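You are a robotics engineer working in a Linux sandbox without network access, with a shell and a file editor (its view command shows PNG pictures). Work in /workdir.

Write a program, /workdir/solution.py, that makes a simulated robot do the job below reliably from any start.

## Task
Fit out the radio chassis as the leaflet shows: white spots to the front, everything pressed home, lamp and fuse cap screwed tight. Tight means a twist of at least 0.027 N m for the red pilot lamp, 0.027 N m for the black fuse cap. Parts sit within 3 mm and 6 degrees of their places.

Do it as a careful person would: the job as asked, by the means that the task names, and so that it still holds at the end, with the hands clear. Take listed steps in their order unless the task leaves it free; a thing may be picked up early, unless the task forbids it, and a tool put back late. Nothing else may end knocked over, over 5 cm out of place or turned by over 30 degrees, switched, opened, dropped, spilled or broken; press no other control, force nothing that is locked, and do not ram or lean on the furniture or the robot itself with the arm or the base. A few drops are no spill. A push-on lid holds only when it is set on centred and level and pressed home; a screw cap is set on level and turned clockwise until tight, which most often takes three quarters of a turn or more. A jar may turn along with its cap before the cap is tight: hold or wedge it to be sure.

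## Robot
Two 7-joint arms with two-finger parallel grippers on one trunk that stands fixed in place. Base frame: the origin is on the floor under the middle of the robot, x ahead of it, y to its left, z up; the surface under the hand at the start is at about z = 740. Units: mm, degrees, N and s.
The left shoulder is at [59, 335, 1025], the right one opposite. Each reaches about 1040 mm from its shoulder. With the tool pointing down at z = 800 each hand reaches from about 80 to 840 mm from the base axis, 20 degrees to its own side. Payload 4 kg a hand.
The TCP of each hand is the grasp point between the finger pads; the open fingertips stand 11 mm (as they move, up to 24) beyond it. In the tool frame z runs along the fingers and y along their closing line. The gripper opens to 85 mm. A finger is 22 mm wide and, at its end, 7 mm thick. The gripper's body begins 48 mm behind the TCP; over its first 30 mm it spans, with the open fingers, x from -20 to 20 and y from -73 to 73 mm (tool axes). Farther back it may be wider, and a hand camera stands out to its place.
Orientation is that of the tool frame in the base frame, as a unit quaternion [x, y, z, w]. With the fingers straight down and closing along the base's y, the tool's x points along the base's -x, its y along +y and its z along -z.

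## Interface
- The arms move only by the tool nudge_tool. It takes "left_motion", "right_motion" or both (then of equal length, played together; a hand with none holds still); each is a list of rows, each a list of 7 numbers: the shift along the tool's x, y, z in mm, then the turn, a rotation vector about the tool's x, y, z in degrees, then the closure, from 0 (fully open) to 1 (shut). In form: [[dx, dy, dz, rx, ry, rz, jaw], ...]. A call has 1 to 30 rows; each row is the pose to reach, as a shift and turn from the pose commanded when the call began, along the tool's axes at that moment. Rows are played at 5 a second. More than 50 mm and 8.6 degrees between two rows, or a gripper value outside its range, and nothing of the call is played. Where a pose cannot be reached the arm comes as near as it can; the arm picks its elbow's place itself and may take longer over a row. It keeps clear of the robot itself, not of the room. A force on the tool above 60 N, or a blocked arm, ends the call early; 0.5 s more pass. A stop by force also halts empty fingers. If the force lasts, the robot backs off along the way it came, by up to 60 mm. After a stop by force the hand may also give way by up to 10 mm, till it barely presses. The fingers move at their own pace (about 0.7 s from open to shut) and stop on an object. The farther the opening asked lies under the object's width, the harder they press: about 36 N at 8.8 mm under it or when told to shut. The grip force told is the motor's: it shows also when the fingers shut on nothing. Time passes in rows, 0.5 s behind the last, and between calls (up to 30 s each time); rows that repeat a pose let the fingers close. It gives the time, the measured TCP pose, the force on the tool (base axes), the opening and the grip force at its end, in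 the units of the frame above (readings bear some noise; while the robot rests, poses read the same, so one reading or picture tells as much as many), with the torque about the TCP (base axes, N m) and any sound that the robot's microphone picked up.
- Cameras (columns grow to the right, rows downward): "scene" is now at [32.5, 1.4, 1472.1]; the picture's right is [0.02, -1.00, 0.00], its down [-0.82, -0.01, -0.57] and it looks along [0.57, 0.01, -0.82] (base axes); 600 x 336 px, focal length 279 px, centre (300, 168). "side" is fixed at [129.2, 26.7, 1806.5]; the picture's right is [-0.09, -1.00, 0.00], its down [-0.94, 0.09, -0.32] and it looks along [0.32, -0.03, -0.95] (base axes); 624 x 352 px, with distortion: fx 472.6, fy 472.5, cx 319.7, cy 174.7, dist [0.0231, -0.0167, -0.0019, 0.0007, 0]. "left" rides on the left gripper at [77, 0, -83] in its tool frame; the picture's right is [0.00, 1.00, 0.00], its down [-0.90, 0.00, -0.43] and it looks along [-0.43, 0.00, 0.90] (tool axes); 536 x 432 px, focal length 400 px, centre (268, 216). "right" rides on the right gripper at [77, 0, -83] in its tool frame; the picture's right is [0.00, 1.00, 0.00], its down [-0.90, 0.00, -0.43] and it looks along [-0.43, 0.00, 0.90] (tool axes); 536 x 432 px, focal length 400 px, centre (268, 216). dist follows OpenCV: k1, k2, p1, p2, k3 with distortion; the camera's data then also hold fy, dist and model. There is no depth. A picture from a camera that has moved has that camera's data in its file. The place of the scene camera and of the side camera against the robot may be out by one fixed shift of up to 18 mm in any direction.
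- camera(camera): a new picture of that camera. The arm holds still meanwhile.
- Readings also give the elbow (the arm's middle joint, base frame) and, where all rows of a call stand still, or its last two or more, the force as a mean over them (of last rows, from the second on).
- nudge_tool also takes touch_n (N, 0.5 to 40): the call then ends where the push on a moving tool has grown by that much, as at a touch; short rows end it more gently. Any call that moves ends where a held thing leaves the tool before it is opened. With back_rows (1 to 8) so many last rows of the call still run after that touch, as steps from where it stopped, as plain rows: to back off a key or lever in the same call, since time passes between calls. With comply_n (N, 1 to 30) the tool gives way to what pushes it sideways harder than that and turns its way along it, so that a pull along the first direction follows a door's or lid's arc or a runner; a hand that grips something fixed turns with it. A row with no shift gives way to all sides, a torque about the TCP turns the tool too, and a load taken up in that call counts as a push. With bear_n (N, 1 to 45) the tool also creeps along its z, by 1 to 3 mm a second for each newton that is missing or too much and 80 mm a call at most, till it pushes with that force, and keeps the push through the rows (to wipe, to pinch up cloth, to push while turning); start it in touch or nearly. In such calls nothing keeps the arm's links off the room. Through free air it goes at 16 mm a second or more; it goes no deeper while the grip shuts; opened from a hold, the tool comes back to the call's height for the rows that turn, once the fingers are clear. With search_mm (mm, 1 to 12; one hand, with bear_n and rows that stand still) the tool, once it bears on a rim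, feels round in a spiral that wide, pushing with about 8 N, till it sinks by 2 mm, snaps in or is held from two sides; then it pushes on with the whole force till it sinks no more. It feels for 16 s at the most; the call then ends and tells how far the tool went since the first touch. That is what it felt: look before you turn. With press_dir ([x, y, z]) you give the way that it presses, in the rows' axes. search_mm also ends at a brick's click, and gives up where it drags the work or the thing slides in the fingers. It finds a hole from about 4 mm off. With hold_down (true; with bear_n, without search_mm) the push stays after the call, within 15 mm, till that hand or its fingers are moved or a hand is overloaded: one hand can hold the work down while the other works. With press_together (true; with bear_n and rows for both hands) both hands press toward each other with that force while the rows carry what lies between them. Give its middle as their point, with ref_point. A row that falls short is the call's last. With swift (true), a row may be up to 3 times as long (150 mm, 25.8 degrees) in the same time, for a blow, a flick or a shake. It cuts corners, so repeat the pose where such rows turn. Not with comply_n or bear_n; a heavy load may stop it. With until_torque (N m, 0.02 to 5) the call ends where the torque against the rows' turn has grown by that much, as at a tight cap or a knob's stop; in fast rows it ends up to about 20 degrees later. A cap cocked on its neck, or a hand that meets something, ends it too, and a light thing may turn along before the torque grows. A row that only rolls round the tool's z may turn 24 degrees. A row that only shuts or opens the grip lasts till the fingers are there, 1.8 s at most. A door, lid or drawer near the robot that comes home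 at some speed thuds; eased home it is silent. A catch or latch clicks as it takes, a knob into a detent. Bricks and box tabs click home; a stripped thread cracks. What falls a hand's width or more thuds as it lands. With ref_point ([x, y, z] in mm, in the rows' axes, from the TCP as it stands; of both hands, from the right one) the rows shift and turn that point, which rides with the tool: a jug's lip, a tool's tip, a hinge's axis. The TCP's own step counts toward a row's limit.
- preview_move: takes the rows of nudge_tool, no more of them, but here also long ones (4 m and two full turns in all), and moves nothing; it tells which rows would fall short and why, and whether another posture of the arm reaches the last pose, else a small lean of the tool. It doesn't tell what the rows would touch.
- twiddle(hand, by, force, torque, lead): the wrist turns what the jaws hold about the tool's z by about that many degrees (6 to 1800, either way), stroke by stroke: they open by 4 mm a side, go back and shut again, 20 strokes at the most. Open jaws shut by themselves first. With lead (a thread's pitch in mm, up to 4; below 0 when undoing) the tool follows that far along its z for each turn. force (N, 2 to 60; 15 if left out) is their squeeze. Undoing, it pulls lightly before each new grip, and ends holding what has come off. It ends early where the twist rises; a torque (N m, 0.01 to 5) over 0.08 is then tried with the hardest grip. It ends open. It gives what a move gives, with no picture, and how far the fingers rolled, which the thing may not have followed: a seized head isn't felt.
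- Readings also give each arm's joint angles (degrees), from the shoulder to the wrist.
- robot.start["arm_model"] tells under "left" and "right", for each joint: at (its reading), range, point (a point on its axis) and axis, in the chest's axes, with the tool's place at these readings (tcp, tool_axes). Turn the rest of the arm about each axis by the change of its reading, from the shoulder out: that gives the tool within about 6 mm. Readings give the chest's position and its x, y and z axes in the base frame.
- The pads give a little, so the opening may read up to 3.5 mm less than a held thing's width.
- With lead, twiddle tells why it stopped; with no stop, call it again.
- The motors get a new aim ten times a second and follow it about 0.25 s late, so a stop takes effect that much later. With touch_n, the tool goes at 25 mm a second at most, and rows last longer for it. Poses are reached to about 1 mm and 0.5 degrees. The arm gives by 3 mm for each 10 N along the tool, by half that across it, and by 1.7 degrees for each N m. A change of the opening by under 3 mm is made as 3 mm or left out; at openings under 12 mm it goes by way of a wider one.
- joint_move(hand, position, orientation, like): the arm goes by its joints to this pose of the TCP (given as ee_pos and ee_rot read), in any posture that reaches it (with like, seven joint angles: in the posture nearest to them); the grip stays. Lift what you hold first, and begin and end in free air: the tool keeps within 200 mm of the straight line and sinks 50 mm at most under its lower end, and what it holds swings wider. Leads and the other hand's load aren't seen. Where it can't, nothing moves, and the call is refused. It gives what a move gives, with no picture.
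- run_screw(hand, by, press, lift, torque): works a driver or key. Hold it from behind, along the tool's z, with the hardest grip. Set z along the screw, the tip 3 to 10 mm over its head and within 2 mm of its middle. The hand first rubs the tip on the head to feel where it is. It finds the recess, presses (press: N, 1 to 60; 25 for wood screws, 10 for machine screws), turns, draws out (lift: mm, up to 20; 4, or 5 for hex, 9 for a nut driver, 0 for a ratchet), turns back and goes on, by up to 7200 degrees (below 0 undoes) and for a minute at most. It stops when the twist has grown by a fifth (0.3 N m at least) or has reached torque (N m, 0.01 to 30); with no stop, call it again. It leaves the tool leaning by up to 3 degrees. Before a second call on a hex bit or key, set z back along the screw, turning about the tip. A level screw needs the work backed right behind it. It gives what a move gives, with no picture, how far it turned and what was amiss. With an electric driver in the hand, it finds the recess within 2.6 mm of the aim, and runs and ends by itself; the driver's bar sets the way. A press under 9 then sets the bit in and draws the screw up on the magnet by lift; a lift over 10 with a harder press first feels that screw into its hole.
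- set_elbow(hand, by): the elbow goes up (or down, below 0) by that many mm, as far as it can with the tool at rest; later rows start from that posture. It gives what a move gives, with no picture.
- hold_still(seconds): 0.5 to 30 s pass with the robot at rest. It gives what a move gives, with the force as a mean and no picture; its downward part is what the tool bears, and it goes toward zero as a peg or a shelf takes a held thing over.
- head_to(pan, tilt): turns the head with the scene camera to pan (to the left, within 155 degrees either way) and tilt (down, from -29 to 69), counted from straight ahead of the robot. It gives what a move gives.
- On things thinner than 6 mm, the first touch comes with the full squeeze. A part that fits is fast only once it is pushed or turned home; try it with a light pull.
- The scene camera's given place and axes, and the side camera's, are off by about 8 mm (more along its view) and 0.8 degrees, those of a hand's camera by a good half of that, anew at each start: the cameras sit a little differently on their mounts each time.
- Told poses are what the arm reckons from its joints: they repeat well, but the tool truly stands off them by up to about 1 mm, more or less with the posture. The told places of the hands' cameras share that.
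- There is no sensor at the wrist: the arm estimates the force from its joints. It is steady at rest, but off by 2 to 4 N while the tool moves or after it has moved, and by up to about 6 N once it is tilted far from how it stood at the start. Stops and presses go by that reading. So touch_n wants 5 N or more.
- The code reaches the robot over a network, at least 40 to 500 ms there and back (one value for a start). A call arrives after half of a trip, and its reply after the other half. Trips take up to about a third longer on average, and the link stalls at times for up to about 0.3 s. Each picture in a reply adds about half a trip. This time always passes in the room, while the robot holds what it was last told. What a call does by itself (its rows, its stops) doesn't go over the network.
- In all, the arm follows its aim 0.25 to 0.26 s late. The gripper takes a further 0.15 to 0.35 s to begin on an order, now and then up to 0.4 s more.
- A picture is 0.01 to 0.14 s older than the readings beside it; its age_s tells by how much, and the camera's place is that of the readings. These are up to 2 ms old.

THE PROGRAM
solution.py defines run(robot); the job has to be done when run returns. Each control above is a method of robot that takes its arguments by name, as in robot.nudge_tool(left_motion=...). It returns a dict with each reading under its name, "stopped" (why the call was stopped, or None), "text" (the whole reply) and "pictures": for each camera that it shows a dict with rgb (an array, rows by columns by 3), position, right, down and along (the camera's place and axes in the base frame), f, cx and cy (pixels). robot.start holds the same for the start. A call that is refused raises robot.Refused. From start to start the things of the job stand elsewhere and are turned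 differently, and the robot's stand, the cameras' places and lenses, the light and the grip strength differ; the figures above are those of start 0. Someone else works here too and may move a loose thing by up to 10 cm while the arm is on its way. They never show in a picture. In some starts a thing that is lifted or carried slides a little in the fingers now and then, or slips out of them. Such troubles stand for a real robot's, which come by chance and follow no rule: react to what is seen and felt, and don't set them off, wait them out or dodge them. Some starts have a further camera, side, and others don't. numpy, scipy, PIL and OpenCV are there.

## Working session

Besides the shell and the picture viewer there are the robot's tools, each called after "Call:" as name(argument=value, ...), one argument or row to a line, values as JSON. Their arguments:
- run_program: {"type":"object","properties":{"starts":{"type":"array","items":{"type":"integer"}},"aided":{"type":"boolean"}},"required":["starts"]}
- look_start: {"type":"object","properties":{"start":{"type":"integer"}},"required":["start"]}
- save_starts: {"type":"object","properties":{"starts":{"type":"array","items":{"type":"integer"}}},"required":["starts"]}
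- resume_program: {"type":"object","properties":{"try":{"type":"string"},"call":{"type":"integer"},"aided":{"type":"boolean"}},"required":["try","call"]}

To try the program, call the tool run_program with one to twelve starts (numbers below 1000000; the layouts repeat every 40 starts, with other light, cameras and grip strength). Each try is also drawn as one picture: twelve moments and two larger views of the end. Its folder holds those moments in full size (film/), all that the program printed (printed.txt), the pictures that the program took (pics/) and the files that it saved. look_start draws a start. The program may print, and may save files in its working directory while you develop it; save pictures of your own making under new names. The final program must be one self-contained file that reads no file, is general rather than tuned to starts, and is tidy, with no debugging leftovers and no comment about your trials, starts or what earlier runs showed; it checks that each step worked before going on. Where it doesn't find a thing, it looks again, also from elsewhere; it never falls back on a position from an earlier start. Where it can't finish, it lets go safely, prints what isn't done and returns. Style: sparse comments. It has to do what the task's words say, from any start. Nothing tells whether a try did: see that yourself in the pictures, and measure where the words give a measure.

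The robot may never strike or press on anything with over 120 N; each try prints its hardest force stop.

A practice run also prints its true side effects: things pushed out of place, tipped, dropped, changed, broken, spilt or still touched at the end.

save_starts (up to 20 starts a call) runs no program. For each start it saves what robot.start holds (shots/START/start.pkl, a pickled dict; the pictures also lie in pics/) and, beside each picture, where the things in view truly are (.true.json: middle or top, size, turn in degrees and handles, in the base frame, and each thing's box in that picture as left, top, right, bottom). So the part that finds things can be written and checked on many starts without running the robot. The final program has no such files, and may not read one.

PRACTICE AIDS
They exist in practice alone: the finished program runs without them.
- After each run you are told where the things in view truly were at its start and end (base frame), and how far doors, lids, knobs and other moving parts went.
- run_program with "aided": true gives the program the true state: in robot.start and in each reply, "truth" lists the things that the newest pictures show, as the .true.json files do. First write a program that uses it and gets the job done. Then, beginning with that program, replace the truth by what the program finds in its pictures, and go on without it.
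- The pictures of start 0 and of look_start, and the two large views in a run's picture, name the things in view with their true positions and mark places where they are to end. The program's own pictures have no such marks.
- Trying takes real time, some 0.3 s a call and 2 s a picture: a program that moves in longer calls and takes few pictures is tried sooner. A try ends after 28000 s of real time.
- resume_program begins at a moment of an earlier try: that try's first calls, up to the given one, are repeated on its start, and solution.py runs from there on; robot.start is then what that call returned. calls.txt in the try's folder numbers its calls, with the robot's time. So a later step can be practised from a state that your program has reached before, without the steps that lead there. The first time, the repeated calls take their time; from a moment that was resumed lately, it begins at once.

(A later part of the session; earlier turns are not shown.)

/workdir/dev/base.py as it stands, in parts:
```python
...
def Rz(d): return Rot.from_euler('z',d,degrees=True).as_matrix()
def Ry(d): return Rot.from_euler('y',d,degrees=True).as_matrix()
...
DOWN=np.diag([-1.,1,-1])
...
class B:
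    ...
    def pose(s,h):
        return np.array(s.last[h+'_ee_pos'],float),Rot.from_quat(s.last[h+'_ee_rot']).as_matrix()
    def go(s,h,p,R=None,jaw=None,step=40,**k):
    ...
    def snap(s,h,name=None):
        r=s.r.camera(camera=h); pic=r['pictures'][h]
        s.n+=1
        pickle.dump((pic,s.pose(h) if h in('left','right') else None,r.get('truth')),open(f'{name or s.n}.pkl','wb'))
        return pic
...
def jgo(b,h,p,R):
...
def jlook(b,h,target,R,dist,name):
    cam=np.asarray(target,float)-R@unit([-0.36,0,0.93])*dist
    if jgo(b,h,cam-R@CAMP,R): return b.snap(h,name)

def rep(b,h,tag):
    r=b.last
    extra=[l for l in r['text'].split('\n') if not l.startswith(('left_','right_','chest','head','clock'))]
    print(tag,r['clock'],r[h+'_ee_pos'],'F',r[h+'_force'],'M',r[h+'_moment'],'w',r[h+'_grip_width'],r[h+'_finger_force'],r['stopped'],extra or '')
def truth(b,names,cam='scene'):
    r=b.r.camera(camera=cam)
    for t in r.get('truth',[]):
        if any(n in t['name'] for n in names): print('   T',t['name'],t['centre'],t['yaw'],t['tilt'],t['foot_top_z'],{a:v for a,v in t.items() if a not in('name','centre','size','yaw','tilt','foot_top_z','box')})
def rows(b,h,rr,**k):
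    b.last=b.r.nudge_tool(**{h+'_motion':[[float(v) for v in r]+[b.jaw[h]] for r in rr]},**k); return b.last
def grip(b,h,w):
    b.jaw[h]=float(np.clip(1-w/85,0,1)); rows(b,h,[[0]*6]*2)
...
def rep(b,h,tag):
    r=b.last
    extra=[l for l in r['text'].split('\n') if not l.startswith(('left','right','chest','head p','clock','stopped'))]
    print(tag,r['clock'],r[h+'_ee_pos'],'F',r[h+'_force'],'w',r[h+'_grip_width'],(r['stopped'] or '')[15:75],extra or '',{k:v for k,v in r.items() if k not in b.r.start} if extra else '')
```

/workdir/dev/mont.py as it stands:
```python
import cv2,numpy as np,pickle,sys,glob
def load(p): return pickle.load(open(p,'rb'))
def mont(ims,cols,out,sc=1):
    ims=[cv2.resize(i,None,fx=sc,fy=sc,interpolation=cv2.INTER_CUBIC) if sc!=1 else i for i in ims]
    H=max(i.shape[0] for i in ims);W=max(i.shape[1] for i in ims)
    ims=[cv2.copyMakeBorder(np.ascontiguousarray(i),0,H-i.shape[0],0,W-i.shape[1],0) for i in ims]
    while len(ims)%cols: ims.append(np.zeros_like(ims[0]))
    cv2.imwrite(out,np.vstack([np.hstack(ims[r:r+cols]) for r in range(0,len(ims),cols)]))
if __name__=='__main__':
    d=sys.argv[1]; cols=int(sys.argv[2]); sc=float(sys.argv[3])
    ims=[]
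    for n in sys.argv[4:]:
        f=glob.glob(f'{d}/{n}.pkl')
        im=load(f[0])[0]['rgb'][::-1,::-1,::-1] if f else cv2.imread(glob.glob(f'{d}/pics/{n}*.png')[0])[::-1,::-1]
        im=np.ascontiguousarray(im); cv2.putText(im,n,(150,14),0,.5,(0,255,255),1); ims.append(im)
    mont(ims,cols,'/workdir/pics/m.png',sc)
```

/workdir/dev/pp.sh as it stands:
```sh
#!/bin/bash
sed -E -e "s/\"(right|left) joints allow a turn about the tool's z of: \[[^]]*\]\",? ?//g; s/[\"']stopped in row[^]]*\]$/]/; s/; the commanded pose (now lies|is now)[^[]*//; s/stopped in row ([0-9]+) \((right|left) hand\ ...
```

```bash
cd /workdir; sed -E 's/\{.*//; s/\((right|left) hand\): the force on the tool changed by as much as/touch/; s/\.0([],])/\1/g; s/the left tool went since the first touch/went/' runs/007_start0/printed.txt | awk '/^   T/{printf " |%s", $0; next}{printf "\n%s",$0}' | sed -E 's/   T [a-z -]+//g' | tr -s ' ' | head -44; python3 dev/mont.py runs/007_start0 4 .75 cry cry1 cap cap1 gre red red1 can1
```

```text
right go [460.7 77.5 880. ] err [0.7 0.2 1.6] None
hover 18.8 [460.9, 77.6, 842.4] F [-2.8, -0.4, -0.4] w 37.2 
press8 22.0 [460.9, 77.9, 830.5] F [-1.4, -1.1, -0.2] w 37.2 13 touch |[461, 78, 808] -93.0 1 [799, 818] 
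press15 24.3 [460.7, 77.9, 830.5] F [-1.5, -0.3, -0.5] w 37.2 8 touch |[461, 78, 808] -92.0 0 [799, 818] 
press25 27.4 [460.7, 78, 830.3] F [-1.2, -0.1, 1.7] w 37.2 12 touch |[461, 78, 808] -92.0 0 [799, 817] 
press40 32.1 [459.8, 78.8, 818.4] F [-7.6, -5.8, 33] w 37.2 |[461, 78, 808] -92.0 1 [799, 817] 
right go [460.7 77.5 895. ] err [ 1. 0.3 -17.6] None
grip crystal 48.5 [519.4, 166.5, 792.2] F [-1.4, -0.6, -0.6] w 20.0 
hover 66.3 [457.8, -162.5, 845.3] F [-0.8, 0.4, 0.2] w 20.0 
[ 457.4 -162.5 795. ] |[458, -162, 822] -91.0 0 [801, 842] 
press8 69.6 [457.4, -162.8, 834.6] F [0, 0.2, -0.1] w 20.0 12 touch |[457, -163, 811] -91.0 0 [790, 832] 
press15 72.4 [457.1, -163, 832.6] F [-0.4, 0.1, -0.2] w 20.0 10 touch |[457, -163, 809] -91.0 0 [788, 830] 
press25 75.8 [457.5, -162.9, 831.5] F [-0.8, 0.3, 0] w 20.0 13 touch |[457, -163, 808] -91.0 0 [787, 828] 
press40 80.5 [457.4, -163, 826.9] F [-9.4, 12.2, 35.2] w 20.0 ['heard: snap'] |[457, -163, 803] -91.0 0 [783, 824] 
search 97.5 [457.3, -162.7, 827] F [-2.3, -3.3, 4.9] w 20.0 ['went: [-0.1, 0.3, 0.1]'] |[457, -163, 804] -90.0 0 [783, 824] 
left go [ 457.4 -162.5 945. ] err [ 1. 2.9 -4.8] None
grip capac 120.8 [581.5, 253.8, 812] F [-0.6, 0.5, -0.1] w 30.0 
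hover 139.1 [517.3, -134.7, 867.3] F [0, 1.4, -1.1] w 29.6 
[ 518.1 -133.8 795. ] |[517, -135, 836] -102.0 0 [799, 872] 
press8 141.8 [518.2, -135, 862.2] F [-0.4, 0.8, 0.4] w 29.6 9 touch w |[518, -135, 830] -102.0 0 [794, 867] 
press15 144.2 [518.9, -135.4, 862.5] F [-0.5, -0.8, -0.2] w 29.6 9 touch w |[519, -135, 830] -102.0 0 [794, 867] 
press25 147.6 [518.7, -134.9, 862.4] F [-0.4, 0.7, 1] w 29.6 13 touch |[519, -135, 830] -102.0 0 [794, 867] 
press40 152.4 [518, -141.7, 859.5] F [-7.4, -0.3, 35.1] w 29.6 |[518, -140, 830] -102.0 7 [792, 869] 
search 169.3 [517.6, -139.6, 858.3] F [-1.9, -0.7, 7.4] w 29.6 ['went: [-0.5, 2.1, -1.1]'] |[517, -138, 830] -103.0 11 [791, 869] 
left go [ 518.1 -133.8 945. ] err [-1.2 1.4 -5.7] None
grip green 192.3 [460.9, 257.6, 803.4] F [-0.3, -0.2, 0] w 28.0 
hover 209.4 [529.4, 76.2, 858] F [-0.6, -1, -0.7] w 28.0 
[528.7 76. 795. ] |[529, 76, 833] -92.0 0 [801, 865] 
press8 212.4 [528.9, 76.5, 847.6] F [0.2, -0.1, 1.5] w 28.0 11 touch |[529, 76, 822] -92.0 0 [790, 854] 
press15 215.2 [528.7, 76.4, 843.5] F [-0.3, 1.3, 0.6] w 28.0 11 touch |[529, 76, 818] -92.0 0 [786, 850] 
press25 218.3 [529, 76.4, 839] F [1.1, -1.7, -6.3] w 28.0 12 touch ['heard: snap'] |[529, 76, 814] -92.0 0 [782, 846] 
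press40 222.9 [528.9, 76.4, 838.3] F [-3.3, -0.6, 1.4] w 28.0 19 touch |[529, 76, 813] -92.0 0 [781, 845] 
search 240.3 [527.7, 78.2, 838.4] F [8.5, -5.5, 5.6] w 28.0 ['went: [-1.3, 1.8, 0]'] |[528, 76, 813] -91.0 1 [781, 846] 
left go [528.7 76. 945. ] err [-5.2 3.2 -7.7] None
grip red radio 262.3 [522.7, 346.2, 835] F [-1.3, -0.1, -1.6] w 32.8 
hover 279.6 [594.8, 80, 889.8] F [-1.1, 0.2, -0.8] w 32.8 
[594.8 80.5 795. ] |[595, 80, 848] -92.0 0 [801, 896] 
press8 282.9 [595.1, 80, 880.2] F [-0.3, 0.3, 0.8] w 32.8 12 touch |[595, 80, 839] -92.0 1 [791, 886] 
press15 285.6 [595.1, 79.5, 875.8] F [-0.6, -0.8, 0.2] w 32.8 10 touch |[595, 79, 834] -92.0 1 [787, 882] 
press25 289.1 [595, 79, 875.3] F [0, -1.1, 0.3] w 32.8 13 touch |[595, 79, 834] -92.0 2 [786, 882] 
press40 293.8 [596, 79.4, 869.6] F [-10.2, 4.4, 37.2] w 32.8 ['heard: snap'] |[596, 79, 829] -91.0 2 [781, 877] 
search 310.7 [594.5, 82.4, 869.3] F [-3.1, -1.6, 5.4] w 32.8 ['went: [-1.8, 2.7, -0.3]'] |[595, 81, 829] -92.0 1 [781, 876] 
left go [594.8 80.5 945. ] err [-0.8 1. -3.5] None
```

View /workdir/pics/m.png

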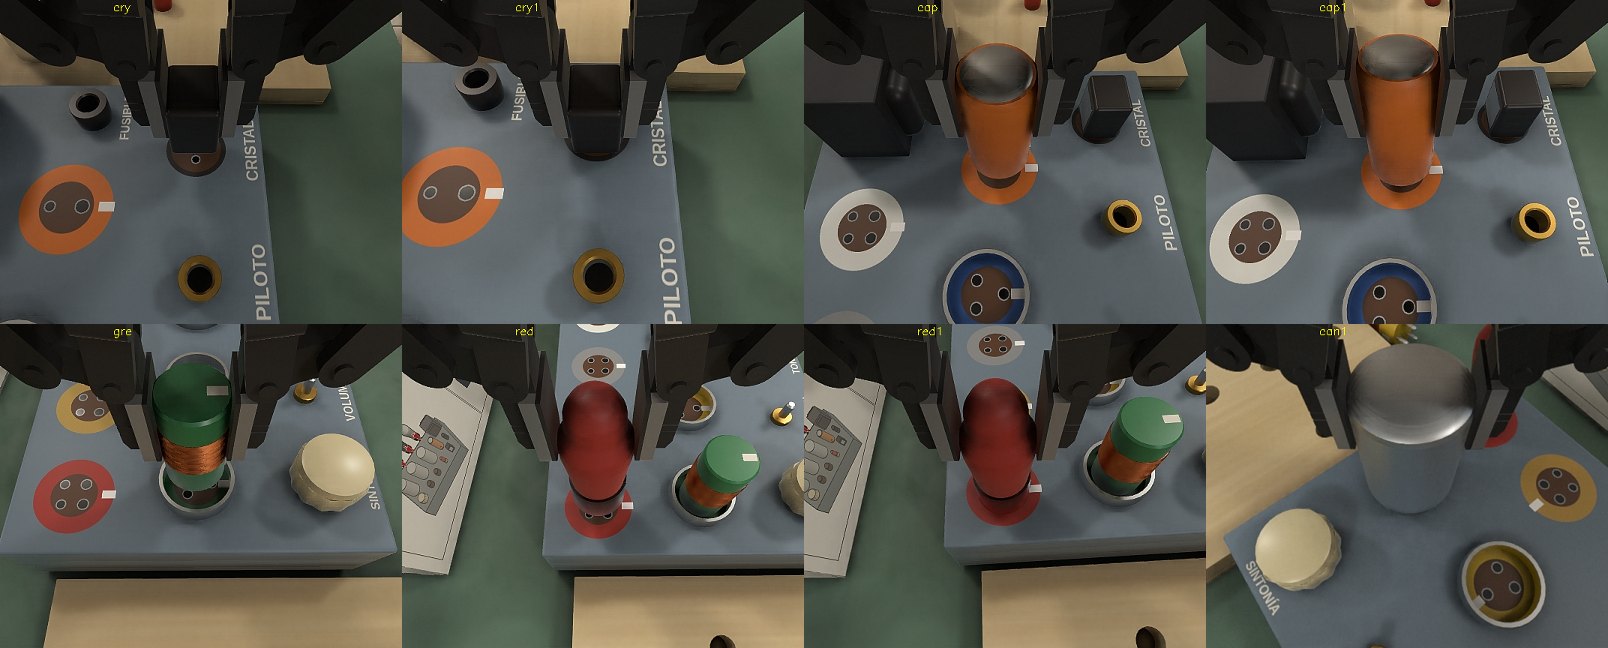

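```bash
cd /workdir
cat dev/base.py > solution.py; cat >> solution.py <<'E'
def CH(x,y,z): return Rz(-91.27)@[x,y,z]+[526,-46,794]
def run(robot):
    b=B(robot); h='right'; R=Rz(-60)@DOWN
    jgo(b,'right',[420,-380,1020],R)
    h='left'
    for name,p,w,s,top,H,sym in[('capac',(581,254),30,(88,-6),819,73,180),('green',(461,257),28,(-122,0),810,64,120),('red radio',(523,346),30,(-128,66),841,95,90),('crystal',(519,166),24,(118,-66),789,41,0)]:
        d=20 if H<60 else 30
        for a in ((0,) if sym==0 else (5,16,11.25)):
            r=robot.camera(camera='scene'); t=[t for t in r['truth'] if name in t['name']]
            if t: y0=t[0]['yaw']
            R0=Rz(y0+a)@DOWN
            grip(b,h,w+16); jgo(b,h,[*p,930],R0); b.go(h,[*p,top+23-d]);b.go(h,[*p,top+23-d]); grip(b,h,0); w0=b.last['left_grip_width']
            b.go(h,[*p,top+23-d+20]); print(name,'y0',y0,'a',a,w0,b.last['left_grip_width']); truth(b,[name],h)
            if a not in(0,11.25):
                rows(b,h,[[0,0,1.5*i,0,0,0] for i in range(1,21)],touch_n=6); rep(b,h,'back'); grip(b,h,w+16); b.go(h,[*p,950]);b.go(h,[p[0]+100,p[1],1000])
        def probe(P,Rr,offs,tag):
            out=[]
            for dx,dy,da in offs:
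                q=P+[dx,dy,5]; b.go(h,q+[0,0,4],Rz(da)@Rr);b.go(h,q,Rz(da)@Rr); e=b.pose(h)[0]-P
                rows(b,h,[[0,0,2*i,0,0,0] for i in range(1,12)],touch_n=6); f=b.pose(h)[0]-P
                out.append(f'({e[0]:.1f},{e[1]:.1f},{da}):{f[2]:.1f}'); rows(b,h,[[0,0,f[2]-9,0,0,0]])
            print(tag,name,*out); truth(b,[name],h)
        O=[(0,0,0),(1,0,0),(2,0,0),(3,0,0),(-1,0,0),(-2,0,0),(-3,0,0),(0,1.5,0),(0,2.5,0),(0,-1.5,0),(0,-2.5,0)]
        probe(np.array([*p,top+23-d+(13 if sym else 11)]),R0,O,'rack')
        R=Rz(-91.27+a)@DOWN
        b.go(h,[*p,950]); jgo(b,h,CH(*s,H+23-d+60),R)
        probe(CH(*s,H+23-d),R,O+[(0,0,a) for a in(4,8,12,-4,-8,-12)]+([(0,0,-sym)] if sym in(90,) else [])+[(0,0,0)],'sock')
        rows(b,h,[[0,0,1.5*i,0,0,0] for i in range(1,31)],touch_n=40); rep(b,h,'press'); truth(b,[name],h)
        grip(b,h,w+16); b.go(h,CH(*s,170),R)
E
```

```text
(no output)
```

Call:
run_program(
  starts=[0],
  aided=true,
)

```text
start 0: the program ran to its end; ended at 815 s after 605 calls; force stops 0; side effects: none; picture: runs/008_start0/film.png
truly, at the start (base frame, mm): radio chassis middle [526.0, -46.0, 793.0], turned -91.0 degrees; black fuse cap middle [479.0, -396.0, 762.0], turned -92.0 degrees; red pilot lamp middle [482.0, -316.0, 764.0], turned -92.0 degrees; tuning knob middle [401.0, -353.0, 768.0], turned -92.0 degrees; small radio knob middle [404.0, -273.0, 768.0], turned -92.0 degrees; small radio knob middle [398.0, -433.0, 768.0], turned -92.0 degrees; black crystal holder middle [519.0, 166.0, 768.0], turned -1.0 degrees; orange capacitor middle [581.0, 254.0, 782.0], turned -1.0 degrees; green plug-in coil middle [461.0, 257.0, 778.0], turned -1.0 degrees; yellow plug-in coil middle [635.0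, 237.0, 754.0], turned -170.0 degrees; blue plug-in coil middle [349.0, 273.0, 754.0], turned 3.0 degrees; screening can middle [574.0, -280.0, 791.0], turned -92.0 degrees; screening can middle [571.0, -360.0, 791.0], turned -92.0 degrees; screening can middle [568.0, -440.0, 791.0], turned -92.0 degrees; red radio valve middle [523.0, 346.0, 793.0], turned -1.0 degrees; gold radio valve middle [551.0, 421.0, 756.0], turned 101.0 degrees
truly, at the end (base frame, mm): radio chassis middle [526.0, -46.0, 793.0], turned -91.0 degrees; black fuse cap middle [479.0, -396.0, 762.0], turned -92.0 degrees; red pilot lamp middle [482.0, -316.0, 764.0], turned -92.0 degrees; tuning knob middle [401.0, -353.0, 768.0], turned -92.0 degrees; small radio knob middle [404.0, -273.0, 768.0], turned -92.0 degrees; small radio knob middle [398.0, -433.0, 768.0], turned -92.0 degrees; black crystal holder middle [457.0, -163.0, 804.0], turned -91.0 degrees; orange capacitor middle [519.0, -134.0, 823.0], turned -91.0 degrees; green plug-in coil middle [529.0, 76.0, 813.0], turned -91.0 degrees; yellow plug-in coil middle [635.0, 237.0, 754.0], turned -170.0 degrees; blue plug-in coil middle [349.0, 273.0, 754.0], turned 3.0 degrees; screening can middle [574.0, -280.0, 791.0], turned -92.0 degrees; screening can middle [571.0, -360.0, 791.0], turned -92.0 degrees; screening can middle [568.0, -440.0, 791.0], turned -92.0 degrees; red radio valve middle [595.0, 80.0, 829.0], turned -91.0 degrees; gold radio valve middle [551.0, 421.0, 756.0], turned 101.0 degrees
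8 (0.2,-2.7,0):-12.9
   T red radio valve [522.0, 342.0, 816.0] -2.0 0 [768.0, 863.0] {}
sock red radio (0.2,-0.1,0):-1.4 (1.0,0.5,0):-2.9 (2.3,-0.2,0):0.0 (2.5,-0.7,0):0.1 (-1.3,-0.2,0):-1.6 (-2.4,-0.1,0):0.2 (-3.2,-0.5,0):0.1 (0.2,1.7,0):-0.2 (0.1,2.2,0):0.1 (-0.0,-2.0,0):0.0 (0.3,-2.4,0):-0.1 (0.2,-0.1,4):-1.5 (-0.1,-0.2,8):0.0 (0.2,-0.2,12):0.2 (-0.0,0.4,-4):-1.3 (0.2,0.2,-8):-0.2 (0.5,-0.1,-12):-0.3 (0.2,0.2,-90):-0.1 (-0.1,-0.2,0):-1.4
   T red radio valve [594.0, 81.0, 850.0] -92.0 1 [802.0, 898.0] {}
press 637.9 [594.9, 79.8, 868.6] F [-9.9, 3.7, 35.5] w 32.0  ['heard: snap'] {"left joints allow a turn about the tool's z of": [340.0, -80.0], 'heard': 'snap'}
   T red radio valve [595.0, 80.0, 829.0] -92.0 0 [781.0, 876.0] {}
left go [594.8  80.5 964. ] err [ -0.8   0.1 -22.3] None
crystal y0 -2.0 a 0 20.0 20.0
   T black crystal holder [517.0, 166.0, 785.0] -2.0 1 [764.0, 805.0] {}
rack crystal (0.9,0.1,0):-7.2 (1.1,-0.2,0):-7.3 (2.8,0.1,0):3.4 (3.0,-0.4,0):3.3 (-0.4,-0.7,0):-7.2 (-2.4,-0.3,0):3.6 (-2.9,-0.4,0):3.4 (0.0,1.5,0):-7.4 (-0.8,2.9,0):-7.1 (-0.1,-1.0,0):-7.2 (-0.3,-2.1,0):-7.2
   T black crystal holder [518.0, 163.0, 785.0] -2.0 1 [764.0, 806.0] {}
left go [ 459.4 -162.5  843. ] err [ 0.4 -0.6  2.1] None
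left go [ 460.4 -162.5  843. ] err [0.2 0.2 2.1] None
left go [ 455.4 -162.5  843. ] err [-0.1 -0.2  2. ] None
left go [ 454.4 -162.5  843. ] err [ 0.3 -0.1  2.2] None
left go [ 457.4 -160.   847. ] err [ 0.8 -0.9  1. ] None
left go [ 457.4 -160.   843. ] err [-0.4  0.4  2.1] None
left go [ 457.4 -162.5  843. ] err [-0.4 -0.2  1.7] None
left go [ 457.4 -162.5  843. ] err [0.6 0.  1.7] None
sock crystal (-0.0,-0.1,0):3.6 (-0.0,-0.4,0):2.3 (2.4,-0.6,0):7.1 (3.2,0.2,0):7.1 (-0.2,0.3,0):3.8 (-2.1,-0.2,0):7.0 (-2.7,-0.1,0):7.2 (0.2,0.7,0):3.8 (-0.4,2.9,0):7.0 (0.1,-1.4,0):4.9 (0.2,-2.1,0):6.3 (-0.0,0.6,4):5.6 (0.7,0.1,8):6.1 (-0.4,-0.2,12):6.7 (-0.1,-0.3,-4):5.6 (-0.8,0.2,-8):5.9 (0.6,0.0,-12):6.7 (0.3,0.2,0):3.1
   T black crystal holder [458.0, -161.0, 818.0] -91.0 2 [797.0, 839.0] {}
press 812.1 [457.2, -164.2, 832.8] F [-2.0, -0.3, 1.2] w 20.0 29 (left hand): the force on the tool changed by as much as  ['heard: snap'] {"left joints allow a turn about the tool's z of": [340.0, -50.0], 'heard': 'snap', 'stopped in row 29 (left hand)': "the force on the tool changed by as much as was asked; the commanded pose now lies on the row's line, as far along as the tool got"}
   T black crystal holder [457.0, -163.0, 804.0] -91.0 0 [783.0, 824.0] {}
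```

```bash
cd /workdir; grep -v "left go" runs/008_start0/printed.txt | sed -E 's/\{.*//; s/\((right|left) hand\): the force on the tool changed by as much as/touch/; s/\.0([],])/\1/g' | awk '/^   T/{printf " |%s", $0; next}{printf "\n%s",$0}' | sed -E 's/   T [a-z -]+//g' | tr -s ' ' | head -24
```

```text
capac y0 -1.0 a 5 29.6 29.6 |[580, 254, 802] -1.0 0 [765, 838] 
back 15.8 [580.9, 253.7, 812.7] F [-0.1, 0.6, -0.1] w 29.6 16 touch 
capac y0 -1.0 a 16 29.6 29.6 |[581, 253, 803] -1.0 1 [766, 840] 
back 31.0 [580.9, 253.5, 824.8] F [0.3, 0.5, 0.4] w 29.6 8 touch w 
capac y0 3.0 a 11.25 29.6 29.6 |[583, 255, 783] 8.0 0 [746, 819] 
rack capac (0.4,0.3,0):6.8 (1.1,0,0):6.9 (2.1,-0.2,0):6.8 (3.3,-0.1,0):6.7 (-0.9,-0.1,0):6.8 (-1.8,-0.2,0):6.6 (-2.5,0.1,0):6.5 (-0.1,1.4,0):6.4 (1.2,2.3,0):6.7 (0.9,-0.7,0):6.4 (0.4,-1.6,0):6.5 |[582, 251, 784] 7.0 0 [747, 820] 
sock capac (1.8,-3,0):15.5 (1.6,-0.7,0):7.7 (1.9,-0.3,0):7.7 (1.8,-0.1,0):7.8 (0.8,-0.3,0):8.0 (-0.4,2.1,0):8.1 (-0.9,1.1,0):8.2 (-0.4,1.8,0):8.3 (-0.1,1.9,0):8.4 (0.1,-1.1,0):8.3 (0.6,-1.8,0):8.3 (-0.3,-0.9,4):8.6 (-0.5,-0.4,8):8.7 (-0.2,-0.5,12):8.8 (0.1,0.6,-4):8.3 (0.5,-0.1,-8):8.7 (-0.2,-0.4,-12):8.5 (-0.3,-0.1,0):8.8 |[518, -135, 824] -90.0 1 [787, 861] 
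press 187.4 [519.7, -137.6, 857.5] F [-3.5, 1.1, -0.5] w 29.6 28 touch |[519, -136, 822] -91.0 3 [785, 860] 
green y0 -2.0 a 5 28.0 28.0 |[461, 257, 799] -2.0 1 [767, 831] 
back 215.0 [461.2, 257, 802.7] F [-0.8, -0.5, 0.6] w 28.0 16 touch 
green y0 -2.0 a 16 27.6 27.6 |[460, 257, 798] -2.0 1 [766, 830] 
back 231.8 [460.6, 256.4, 803.5] F [-1.2, -0.3, 0.2] w 27.6 16 touch 
green y0 -2.0 a 11.25 27.6 27.6 |[460, 256, 798] -2.0 0 [766, 830] 
rack green (-0.7,0.2,0):-12.7 (1.3,0.4,0):-12.5 (2.3,-0.1,0):-12.6 (3.3,0.3,0):-12.7 (-1.6,-1.1,0):-12.7 (-2.6,-0.1,0):0.3 (-3.7,-0.1,0):0.2 (0.3,1.2,0):-12.9 (0.7,2.8,0):-12.9 (-0.4,-1.5,0):-12.9 (0,-3.3,0):0.3 |[460, 254, 800] -2.0 0 [768, 832] 
sock green (-0,-0.8,0):-3.3 (0.8,-0.1,0):-3.3 (1.4,-0.5,0):0.1 (3,-0.4,0):0.0 (-1.3,0.5,0):0.3 (-2.7,-0.3,0):0.4 (-2.8,0.4,0):0.2 (0.1,1.3,0):-0.1 (0.1,2.5,0):0.2 (-0.5,-0.9,0):-3.3 (0.2,-1.8,0):-3.5 (-0.3,0.8,4):0.1 (0.4,0.1,8):0.2 (-0.6,0.2,12):0.1 (-0.1,-0.1,-4):-0.1 (0.2,-0.2,-8):-0.1 (-0.4,-1.1,-12):0.2 (-0.4,0,0):-4.1 |[528, 77, 835] -91.0 0 [803, 868] 
press 408.0 [529.1, 74.7, 838.1] F [-1, -2.6, 1.2] w 27.2 30 touch ['heard: snap'] |[529, 76, 813] -91.0 0 [781, 845] 
red radio y0 -2.0 a 5 32.8 32.8 |[523, 345, 812] -2.0 3 [764, 860] 
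back 435.4 [522.4, 346, 835.1] F [-1.2, 1, 0.2] w 32.8 15 touch 
red radio y0 -2.0 a 16 32.0 32.0 |[522, 345, 813] -2.0 1 [765, 861] 
back 451.6 [522.9, 346.1, 834.8] F [-0.2, -0.4, 1.7] w 32.0 15 touch 
red radio y0 -2.0 a 11.25 32.4 32.4 |[523, 345, 813] -2.0 1 [765, 861] 
rack red radio (0.5,-0.3,0):-12.9 (1.5,-0.1,0):-12.9 (2.3,0.3,0):-12.9 (2.5,0.1,0):-13.0 (-0.9,0.4,0):-12.9 (-2.8,0.1,0):0.0 (-3.4,-0.3,0):0.0 (0.2,1.9,0):-12.9 (-0.1,2.5,0):-0.2 (0.1,-2.1,0):-12.8 (0.2,-2.7,0):-12.9 |[522, 342, 816] -2.0 0 [768, 863] 
sock red radio (0.2,-0.1,0):-1.4 (1,0.5,0):-2.9 (2.3,-0.2,0):0.0 (2.5,-0.7,0):0.1 (-1.3,-0.2,0):-1.6 (-2.4,-0.1,0):0.2 (-3.2,-0.5,0):0.1 (0.2,1.7,0):-0.2 (0.1,2.2,0):0.1 (-0,-2,0):0.0 (0.3,-2.4,0):-0.1 (0.2,-0.1,4):-1.5 (-0.1,-0.2,8):0.0 (0.2,-0.2,12):0.2 (-0,0.4,-4):-1.3 (0.2,0.2,-8):-0.2 (0.5,-0.1,-12):-0.3 (0.2,0.2,-90):-0.1 (-0.1,-0.2,0):-1.4 |[594, 81, 850] -92.0 1 [802, 898] 
```

```bash
cd /workdir
cat dev/base.py > solution.py; cat >> solution.py <<'E'
def CH(x,y,z): return Rz(-91.27)@[x,y,z]+[526,-46,794]
def run(robot):
    b=B(robot)
    S=np.array([420,0,1000.])
    jgo(b,'left',[420,380,1020],DOWN)
    jlook(b,'right',S-[0,0,35],Rz(90)@Ry(-64.5)@DOWN,230,'bg')
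    h='left'
    for name,p,w,top in[('clear',(463,347),38,851),('cap',(581,254),30,819),('green',(461,257),28,810),('red',(523,346),30,841),('xtal',(519,166),24,789)]:
        d=18 if name in('xtal','green','cap') else 16
        R0=Rz(-91)@DOWN
        grip(b,h,w+16); jgo(b,h,[*p,950],R0); b.go(h,[*p,top+23-d]);b.go(h,[*p,top+23-d]); grip(b,h,0); rep(b,h,name)
        b.go(h,[*p,990]); b.go(h,S); b.snap('right',name); b.go(h,[*p,990]); b.go(h,[*p,top+23-d+18],R0);b.go(h,[*p,top+23-d+18],R0)
        rows(b,h,[[0,0,1.5*i,0,0,0] for i in range(1,21)],touch_n=6); rep(b,h,'back'); grip(b,h,w+16); b.go(h,[*p,950])
    jgo(b,'left',[420,380,1020],DOWN);grip(b,h,85)
    h='right'; jgo(b,'right',[420,-380,1020],DOWN)
    jlook(b,'left',S-[0,0,35],Rz(-90)@Ry(-64.5)@DOWN,230,'bg2')
    R=Ry(-20)@DOWN
    for name,p,w,top,s,H in[('lamp',(482,-316),16,780,(56,-68),42),('fuse',(479,-396),19,775,(138,-12),37),('tuning',(401,-353),38,777,(-122,-68),35),('small',(404,-273),26,777,(-60,-68),35),('can',(574,-280),47,823,(22,0),73)]:
        off=-R[:,2]*18-[0,0,6 if name!='can' else 14]
        grip(b,h,w+16); jgo(b,h,np.r_[p,900]+off,R); b.go(h,np.r_[p,top]+off);b.go(h,np.r_[p,top]+off); grip(b,h,0); rep(b,h,name)
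        b.go(h,[*p,950]); b.go(h,S); b.snap('left',name); b.go(h,CH(*s,H+40)+off) if name!='tuning' else None
        if name=='tuning':
            jgo(b,'left',[380,300,1050],Rz(-90)@Ry(-64.5)@DOWN); b.go(h,CH(*s,H+40)+off)
        b.go(h,CH(*s,H+4)+off,R);b.go(h,CH(*s,H+4)+off,R); dn=R.T@[0,0,-1.]; b.snap(h,name+'h')
        rows(b,h,[[*(dn*2*i),0,0,0] for i in range(1,16)],touch_n=6); rep(b,h,'touch');truth(b,[name],h)
        rows(b,h,[[0]*6]*3,bear_n=10,search_mm=3,press_dir=dn.tolist()); rep(b,h,'search');truth(b,[name],h)
        if name=='lamp':
            c=b.pose(h)[0]-off
            for k in range(20):
                grip(b,h,w+8); b.go(h,c+Rz(30)@off,Rz(30)@R); b.go(h,c+Rz(30)@off,Rz(30)@R); grip(b,h,w-2)
                rows(b,h,[[*(dn*1.),*(dn*6*i)] for i in range(1,11)],ref_point=(R.T@-off).tolist(),until_torque=.04); rep(b,h,'turn')
                if k%4==0 or b.last['stopped']: truth(b,[name],h)
                c[2]-=.25
                if b.last['stopped'] and k>14: break
            grip(b,h,w+16); b.go(h,CH(*s,130))
        elif name=='fuse':
            grip(b,h,w+16); b.go(h,CH(*s,100)); truth(b,[name],h); b.go(h,CH(*s,100),Rz(-60)@DOWN); b.go(h,CH(*s,44));b.go(h,CH(*s,44))
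            for t in(.035,.035,.05,.08,.15,.3):
                b.last=robot.twiddle(hand=h,by=1200 if t<.04 else 60,force=15,torque=t,lead=1.5); rep(b,h,f'twiddle{t}'); truth(b,[name],h)
            grip(b,h,w+16); b.go(h,CH(*s,130))
        else:
            grip(b,h,w+16); b.go(h,CH(*s,140)); grip(b,h,0); b.go(h,CH(*s,H+30),DOWN)
            rows(b,h,[[0,0,2*i,0,0,0] for i in range(1,21)],touch_n=6); rep(b,h,'top')
            for dz in(10,14,17,20):
                rows(b,h,[[0,0,dz*min(i,8)/8,0,0,0] for i in range(1,11)]); rep(b,h,f'push{dz}')
                if not b.last['stopped']: rows(b,h,[[0,0,-dz,0,0,0]])
            b.go(h,CH(*s,140)); truth(b,[name],h)
        if name=='tuning':
            jgo(b,'right',[420,-380,1020],DOWN);jlook(b,'left',S-[0,0,35],Rz(-90)@Ry(-64.5)@DOWN,260,'bg2')
E
```

```text
(no output)
```

Call:
run_program(
  starts=[0],
  aided=true,
)

```text
start 0: the program ran to its end; ended at 655 s after 321 calls; force stops 0; side effects: none; picture: runs/009_start0/film.png
truly, at the start (base frame, mm): radio chassis middle [526.0, -46.0, 793.0], turned -91.0 degrees; black fuse cap middle [479.0, -396.0, 762.0], turned -92.0 degrees; red pilot lamp middle [482.0, -316.0, 764.0], turned -92.0 degrees; tuning knob middle [401.0, -353.0, 768.0], turned -92.0 degrees; small radio knob middle [404.0, -273.0, 768.0], turned -92.0 degrees; small radio knob middle [398.0, -433.0, 768.0], turned -92.0 degrees; black crystal holder middle [519.0, 166.0, 768.0], turned -1.0 degrees; orange capacitor middle [581.0, 254.0, 782.0], turned -1.0 degrees; green plug-in coil middle [461.0, 257.0, 778.0], turned -1.0 degrees; yellow plug-in coil middle [635.0, 237.0, 754.0], turned -170.0 degrees; blue plug-in coil middle [349.0, 273.0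, 754.0], turned 3.0 degrees; screening can middle [574.0, -280.0, 791.0], turned -92.0 degrees; screening can middle [571.0, -360.0, 791.0], turned -92.0 degrees; screening can middle [568.0, -440.0, 791.0], turned -92.0 degrees; red radio valve middle [523.0, 346.0, 793.0], turned -1.0 degrees; gold radio valve middle [551.0, 421.0, 756.0], turned 101.0 degrees
truly, at the end (base frame, mm): radio chassis middle [526.0, -46.0, 793.0], turned -91.0 degrees; black fuse cap middle [511.0, -184.0, 809.0], turned -89.0 degrees; red pilot lamp middle [457.0, -101.0, 813.0], turned 99.0 degrees; tuning knob middle [461.0, 77.0, 807.0], turned -93.0 degrees; small radio knob middle [459.0, 15.0, 807.0], turned -93.0 degrees; small radio knob middle [398.0, -433.0, 768.0], turned -92.0 degrees; black crystal holder middle [519.0, 165.0, 768.0], turned -1.0 degrees; orange capacitor middle [581.0, 254.0, 782.0], turned -1.0 degrees; green plug-in coil middle [461.0, 259.0, 778.0], turned -1.0 degrees; yellow plug-in coil middle [635.0, 237.0, 754.0], turned -170.0 degrees; blue plug-in coil middle [349.0, 273.0, 754.0], turned 3.0 degrees; screening can middle [525.0, -68.0, 826.0], turned -92.0 degrees; screening can middle [571.0, -360.0, 791.0], turned -92.0 degrees; screening can middle [568.0, -440.0, 791.0], turned -92.0 degrees; red radio valve middle [523.0, 347.0, 793.0], turned -1.0 degrees; gold radio valve middle [551.0, 421.0, 756.0], turned 101.0 degrees
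.0, -433.0, 768.0] -92.0 0 [759.0, 777.0] {}
top 579.2 [459.5, 15.6, 841.1] F [-2.0, 0.3, 0.5] w 0.0 11 (right hand): the force on the tool changed by as much as  
push10 581.8 [459.6, 15.7, 840.9] F [-5.0, -4.1, 18.4] w 0.0   
push14 585.1 [459.6, 15.7, 840.8] F [-6.3, -6.0, 25.2] w 0.0   
push17 588.5 [459.6, 15.8, 840.6] F [-7.0, -6.6, 30.7] w 0.0   
push20 591.9 [459.5, 15.7, 839.8] F [-7.0, -6.9, 34.3] w 0.0  ['heard: snap'] {'left_mean force': [-2.48, -0.03, 1.92], 'right_mean force': [-7.04, -6.84, 33.92], "right joints allow a turn about the tool's z of": [360.0, -80.0], 'heard': 'snap'}
   T small radio knob [459.0, 15.0, 807.0] -93.0 0 [798.0, 816.0] {}
   T small radio knob [398.0, -433.0, 768.0] -92.0 0 [759.0, 777.0] {}
can 603.1 [568.6, -279.7, 826.8] F [-1.0, -0.2, -1.8] w 46.8   
touch 613.5 [520.2, -67.8, 862.9] F [-1.5, -0.7, 0.6] w 46.8 8 (right hand): the force on the tool changed by as much as   
   T screening can [525.0, -68.0, 827.0] -92.0 0 [795.0, 859.0] {}
   T screening can [571.0, -360.0, 791.0] -92.0 0 [759.0, 823.0] {}
   T screening can [568.0, -440.0, 791.0] -92.0 0 [759.0, 823.0] {}
search 630.9 [519.6, -68.3, 862.4] F [-2.3, 0.8, 5.1] w 46.8  ['the right tool went since the first touch: [-0.6, -0.6, -0.4]'] {'left_mean force': [-2.14, 0.86, 2.28], 'right_mean force': [-1.49, -1.82, 6.54], "right joints allow a turn about the tool's z of": [360.0, -90.0], 'the right tool went since the first touch': [-0.6, -0.6, -0.4]}
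   T screening can [525.0, -68.0, 827.0] -92.0 0 [795.0, 859.0] {}
   T screening can [571.0, -360.0, 791.0] -92.0 0 [759.0, 823.0] {}
   T screening can [568.0, -440.0, 791.0] -92.0 0 [759.0, 823.0] {}
right go [525.5 -68.  934. ] err [-0.3 -0.3 -3.2] None
top 639.8 [525.7, -67.8, 883.3] F [-0.2, -0.8, 1.5] w 0.0 10 (right hand): the force on the tool changed by as much as  
push10 642.4 [526.5, -67.0, 882.5] F [-2.1, -2.5, 17.9] w 0.0   
push14 645.8 [526.8, -66.3, 882.2] F [-2.1, -1.5, 21.6] w 0.0   
push17 649.2 [526.1, -67.8, 881.5] F [-5.7, -3.8, 24.8] w 0.0  ['heard: snap'] {'left_mean force': [-1.89, 0.2, 3.03], 'right_mean force': [-5.67, -3.65, 24.74], "right joints allow a turn about the tool's z of": [360.0, -70.0], 'heard': 'snap'}
push20 652.6 [526.2, -68.0, 881.6] F [-6.9, -6.9, 29.9] w 0.0   
   T screening can [525.0, -68.0, 826.0] -92.0 0 [794.0, 858.0] {}
   T screening can [571.0, -360.0, 791.0] -92.0 0 [759.0, 823.0] {}
   T screening can [568.0, -440.0, 791.0] -92.0 0 [759.0, 823.0] {}
```

```bash
cd /workdir; grep -v "^left go\|^right go" runs/009_start0/printed.txt | sed -E 's/\{.*//; s/\((right|left) hand\): the force on the tool changed by as much as/touch/; s/\.0([],])/\1/g; s/the right tool went since the first touch/went/' | awk '/^   T/{printf " |%s", $0; next}{printf "\n%s",$0}' | sed -E 's/   T [a-z -]+//g' | tr -s ' ' | grep -vE "^turn [^|]*$" | cut -c1-210
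```

```text
clear 31.6 [462.8, 347.3, 858.1] F [-1.5, -1.2, 0.5] w 28.8 
back 44.6 [463.8, 347.8, 858.1] F [-0.2, 0.2, -0.1] w 28.8 16 touch 
cap 54.6 [581.4, 254, 824.2] F [-1, -0.5, 0.7] w 30.0 
back 67.6 [581.9, 254.3, 824.5] F [0.1, 0.3, 0.8] w 30.0 15 touch 
green 77.6 [461.6, 257.3, 815.3] F [-1.3, -0.3, 0.4] w 28.0 
back 90.2 [461.5, 257.8, 815.2] F [0.1, 0.7, 0.6] w 28.0 15 touch 
red 99.5 [523.3, 345.8, 848.4] F [0.2, 0.2, -0.2] w 24.4 
back 113.2 [523, 346.2, 848.4] F [-0.2, 0.8, 0.7] w 24.4 16 touch 
xtal 123.4 [518.7, 166.2, 794.3] F [-0.3, -1, -0.3] w 24.0 
back 135.1 [518.7, 165.9, 797.4] F [-0.5, 0.8, 0.3] w 24.0 13 touch 
lamp 183.4 [476.3, -316.2, 791.1] F [-2.6, 3.6, 0.7] w 16.0 
touch 193.0 [451.2, -100.5, 846.3] F [-0.4, -0.8, 1.4] w 16.0 4 touch |[457, -100, 820] -92.0 0 [804, 835] 
search 200.9 [450.1, -100.8, 841.8] F [-1.6, 1.5, 0] w 16.0 3 (right hand): it sank and bears again, or is held from two ['went: [-0.5, -0.1, -0.2]'] |[457, -101, 815] -93.0 0 [800, 831] 
turn 209.4 [450.4, -98.2, 841.4] F [-0.4, -1, 0.4] w 16.0 9 (right hand): the torque grew by the amount asked; the com |[457, -101, 815] -144.0 0 [799, 830] 
turn 225.6 [450.5, -103.7, 841.3] F [-2.5, -0.5, -3.2] w 16.0 2 (right hand): the torque grew by the amount asked; the com |[457, -101, 815] 154.0 0 [799, 830] 
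turn 232.1 [451.1, -103.6, 841] F [-0.8, -1.8, -2.3] w 16.0 2 (right hand): the torque grew by the amount asked; the com |[457, -101, 815] 150.0 0 [799, 830] 
turn 240.2 [450.6, -97, 839.9] F [0.1, -0.1, 0.5] w 16.0 10 (right hand): the torque grew by the amount asked; the co |[457, -101, 814] 90.0 0 [799, 830] 
turn 248.8 [450, -99.1, 840.6] F [-1.1, -0.8, 0.9] w 16.0 9 (right hand): the torque grew by the amount asked; the com |[457, -101, 814] 48.0 0 [799, 830] 
turn 256.3 [450.3, -102.1, 840.6] F [-1.3, -0.1, 1.5] w 15.6 5 (right hand): the torque grew by the amount asked; the com |[457, -101, 814] 30.0 0 [798, 830] 
turn 262.8 [450.8, -103.7, 839.5] F [-0.9, -0.5, -2.2] w 16.0 2 (right hand): the torque grew by the amount asked; the com |[457, -101, 814] 28.0 0 [798, 830] 
turn 270.8 [451, -97.3, 839.6] F [-0.8, 0, -1.8] w 16.0 10 (right hand): the torque grew by the amount asked; the co |[457, -101, 814] -32.0 0 [798, 829] 
turn 296.9 [450.1, -101, 838.6] F [-2.4, 0.5, -1.8] w 16.0 6 (right hand): the torque grew by the amount asked; the com |[457, -101, 813] -179.0 0 [797, 828] 
turn 303.8 [451, -103.1, 838.7] F [-1.3, 1, -0.9] w 16.0 2 (right hand): the torque grew by the amount asked; the com |[457, -101, 813] 175.0 0 [797, 828] 
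turn 309.9 [450.5, -103.1, 838.8] F [-2.6, 0.8, -2.7] w 16.0 3 (right hand): the torque grew by the amount asked; the com |[457, -101, 813] 169.0 0 [797, 828] 
turn 325.5 [450.3, -103, 838.2] F [-1, -1, -2] w 15.6 4 (right hand): the torque grew by the amount asked; the com |[457, -101, 813] 99.0 0 [797, 828] 
fuse 336.8 [472.8, -395.6, 786.6] F [0.7, 0.8, -2.8] w 18.8 
touch 347.6 [504.5, -184, 837.3] F [-1.4, 0.3, -1.6] w 18.8 6 touch |[511, -184, 813] -92.0 0 [800, 826] 
search 355.1 [504, -183.9, 837.1] F [-1.2, -0.4, -0.7] w 18.8 3 (right hand): it sank and bears again, or is held from two ['went: [-0.5, 0.1, -0.2]'] |[511, -184, 813] -93.0 0 [800, 826] |[511, -184, 813] -93.
twiddle0.035 417.4 [511.2, -184.2, 835] F [0.1, -0.3, -1] w 28.4 e wrist rose to the torque asked for ['fingers rolled: 684.0', 'strokes: 6'] |[511, -184, 809] -82.0 0 [796, 822] 
twiddle0.035 428.9 [511.1, -184.1, 835] F [-1.8, -1, -1.8] w 28.4 e wrist rose to the torque asked for ['fingers rolled: 2.0', 'strokes: 2'] |[511, -184, 809] -86.0 0 [796, 822] 
twiddle0.05 440.8 [511.3, -184.6, 835.1] F [-2.2, 0.7, 0.4] w 28.4 e wrist rose to the torque asked for ['fingers rolled: 2.0', 'strokes: 2'] |[511, -184, 809] -91.0 0 [796, 822] 
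twiddle0.08 452.5 [511.2, -185.1, 835.1] F [-2, -0.9, -0.4] w 28.4 e wrist rose to the torque asked for ['fingers rolled: 2.0', 'strokes: 2'] |[511, -184, 809] -90.0 0 [796, 822] 
twiddle0.15 464.4 [510.9, -184.7, 835.3] F [-0.2, -0.9, -1.3] w 28.4 e wrist rose to the torque asked for ['fingers rolled: 2.0', 'strokes: 2'] |[511, -184, 809] -88.0 0 [796, 822] 
twiddle0.3 476.9 [510.7, -184.8, 835.3] F [-0.4, -0.5, 1.3] w 28.4 e wrist rose to the torque asked for ['fingers rolled: 9.0', 'strokes: 2'] |[511, -184, 809] -89.0 0 [796, 822] 
tuning 498.0 [394.3, -353.2, 788.2] F [-0.7, 0, -1.5] w 38.0 
touch 511.5 [453.9, 77.4, 828.6] F [-2.2, -0.5, -0.4] w 38.0 11 touch |[461, 77, 808] -92.0 0 [799, 817] 
search 517.5 [453.7, 76.7, 828.6] F [-0.9, -0.1, -0.7] w 38.0 3 (right hand): it sank and bears again, or is held from two ['went: [-0.5, -0.7, 0.2]'] |[461, 77, 808] -93.0 1 [799, 818] 
top 526.5 [461.6, 77.9, 841.2] F [0.2, -0.2, 0.5] w 0.0 12 touch 
push10 529.1 [461.5, 78.2, 841] F [-3, -4.4, 16.2] w 0.0 
push14 532.5 [461.3, 78.3, 840.9] F [-4.6, -6.5, 22.5] w 0.0 
push17 535.9 [461.4, 78.3, 840.8] F [-5.4, -8.2, 27.6] w 0.0 
push20 539.3 [461.1, 78, 839.9] F [-6.6, -9.4, 31.6] w 0.0 ['heard: snap'] |[461, 77, 807] -93.0 0 [798, 816] 
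small 557.2 [398.4, -273.7, 788] F [-1, 2, -0.5] w 26.0 
touch 567.2 [454, 16, 837.6] F [-2.1, -1.8, 1.5] w 26.0 7 touch |[459, 16, 818] -92.0 1 [809, 827] |[398, -433, 768] -92.0 0 [759, 777] 
search 570.5 [453.8, 15.4, 828.2] F [-2.4, -0.5, 0.3] w 26.0 3 (right hand): it sank and bears again, or is held from two ['went: [0, -0.4, -9.3]'] |[459, 16, 808] -93.0 0 [799, 817] |[398, -433, 768] -92.0 0 [
top 579.2 [459.5, 15.6, 841.1] F [-2, 0.3, 0.5] w 0.0 11 touch 
push10 581.8 [459.6, 15.7, 840.9] F [-5, -4.1, 18.4] w 0.0 
push14 585.1 [459.6, 15.7, 840.8] F [-6.3, -6, 25.2] w 0.0 
push17 588.5 [459.6, 15.8, 840.6] F [-7, -6.6, 30.7] w 0.0 
push20 591.9 [459.5, 15.7, 839.8] F [-7, -6.9, 34.3] w 0.0 ['heard: snap'] |[459, 15, 807] -93.0 0 [798, 816] |[398, -433, 768] -92.0 0 [759, 777] 
can 603.1 [568.6, -279.7, 826.8] F [-1, -0.2, -1.8] w 46.8 
touch 613.5 [520.2, -67.8, 862.9] F [-1.5, -0.7, 0.6] w 46.8 8 touch |[525, -68, 827] -92.0 0 [795, 859] |[571, -360, 791] -92.0 0 [759, 823] |[568, -440, 791] -92.0 0 [759, 823] 
search 630.9 [519.6, -68.3, 862.4] F [-2.3, 0.8, 5.1] w 46.8 ['went: [-0.6, -0.6, -0.4]'] |[525, -68, 827] -92.0 0 [795, 859] |[571, -360, 791] -92.0 0 [759, 823] |[568, -440, 791] -92.0 0 [759, 823] 
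top 639.8 [525.7, -67.8, 883.3] F [-0.2, -0.8, 1.5] w 0.0 10 touch 
push10 642.4 [526.5, -67, 882.5] F [-2.1, -2.5, 17.9] w 0.0 
push14 645.8 [526.8, -66.3, 882.2] F [-2.1, -1.5, 21.6] w 0.0 
push17 649.2 [526.1, -67.8, 881.5] F [-5.7, -3.8, 24.8] w 0.0 ['heard: snap'] 
push20 652.6 [526.2, -68, 881.6] F [-6.9, -6.9, 29.9] w 0.0 |[525, -68, 826] -92.0 0 [794, 858] |[571, -360, 791] -92.0 0 [759, 823] |[568, -440, 791] -92.0 0 [759, 823] 
```

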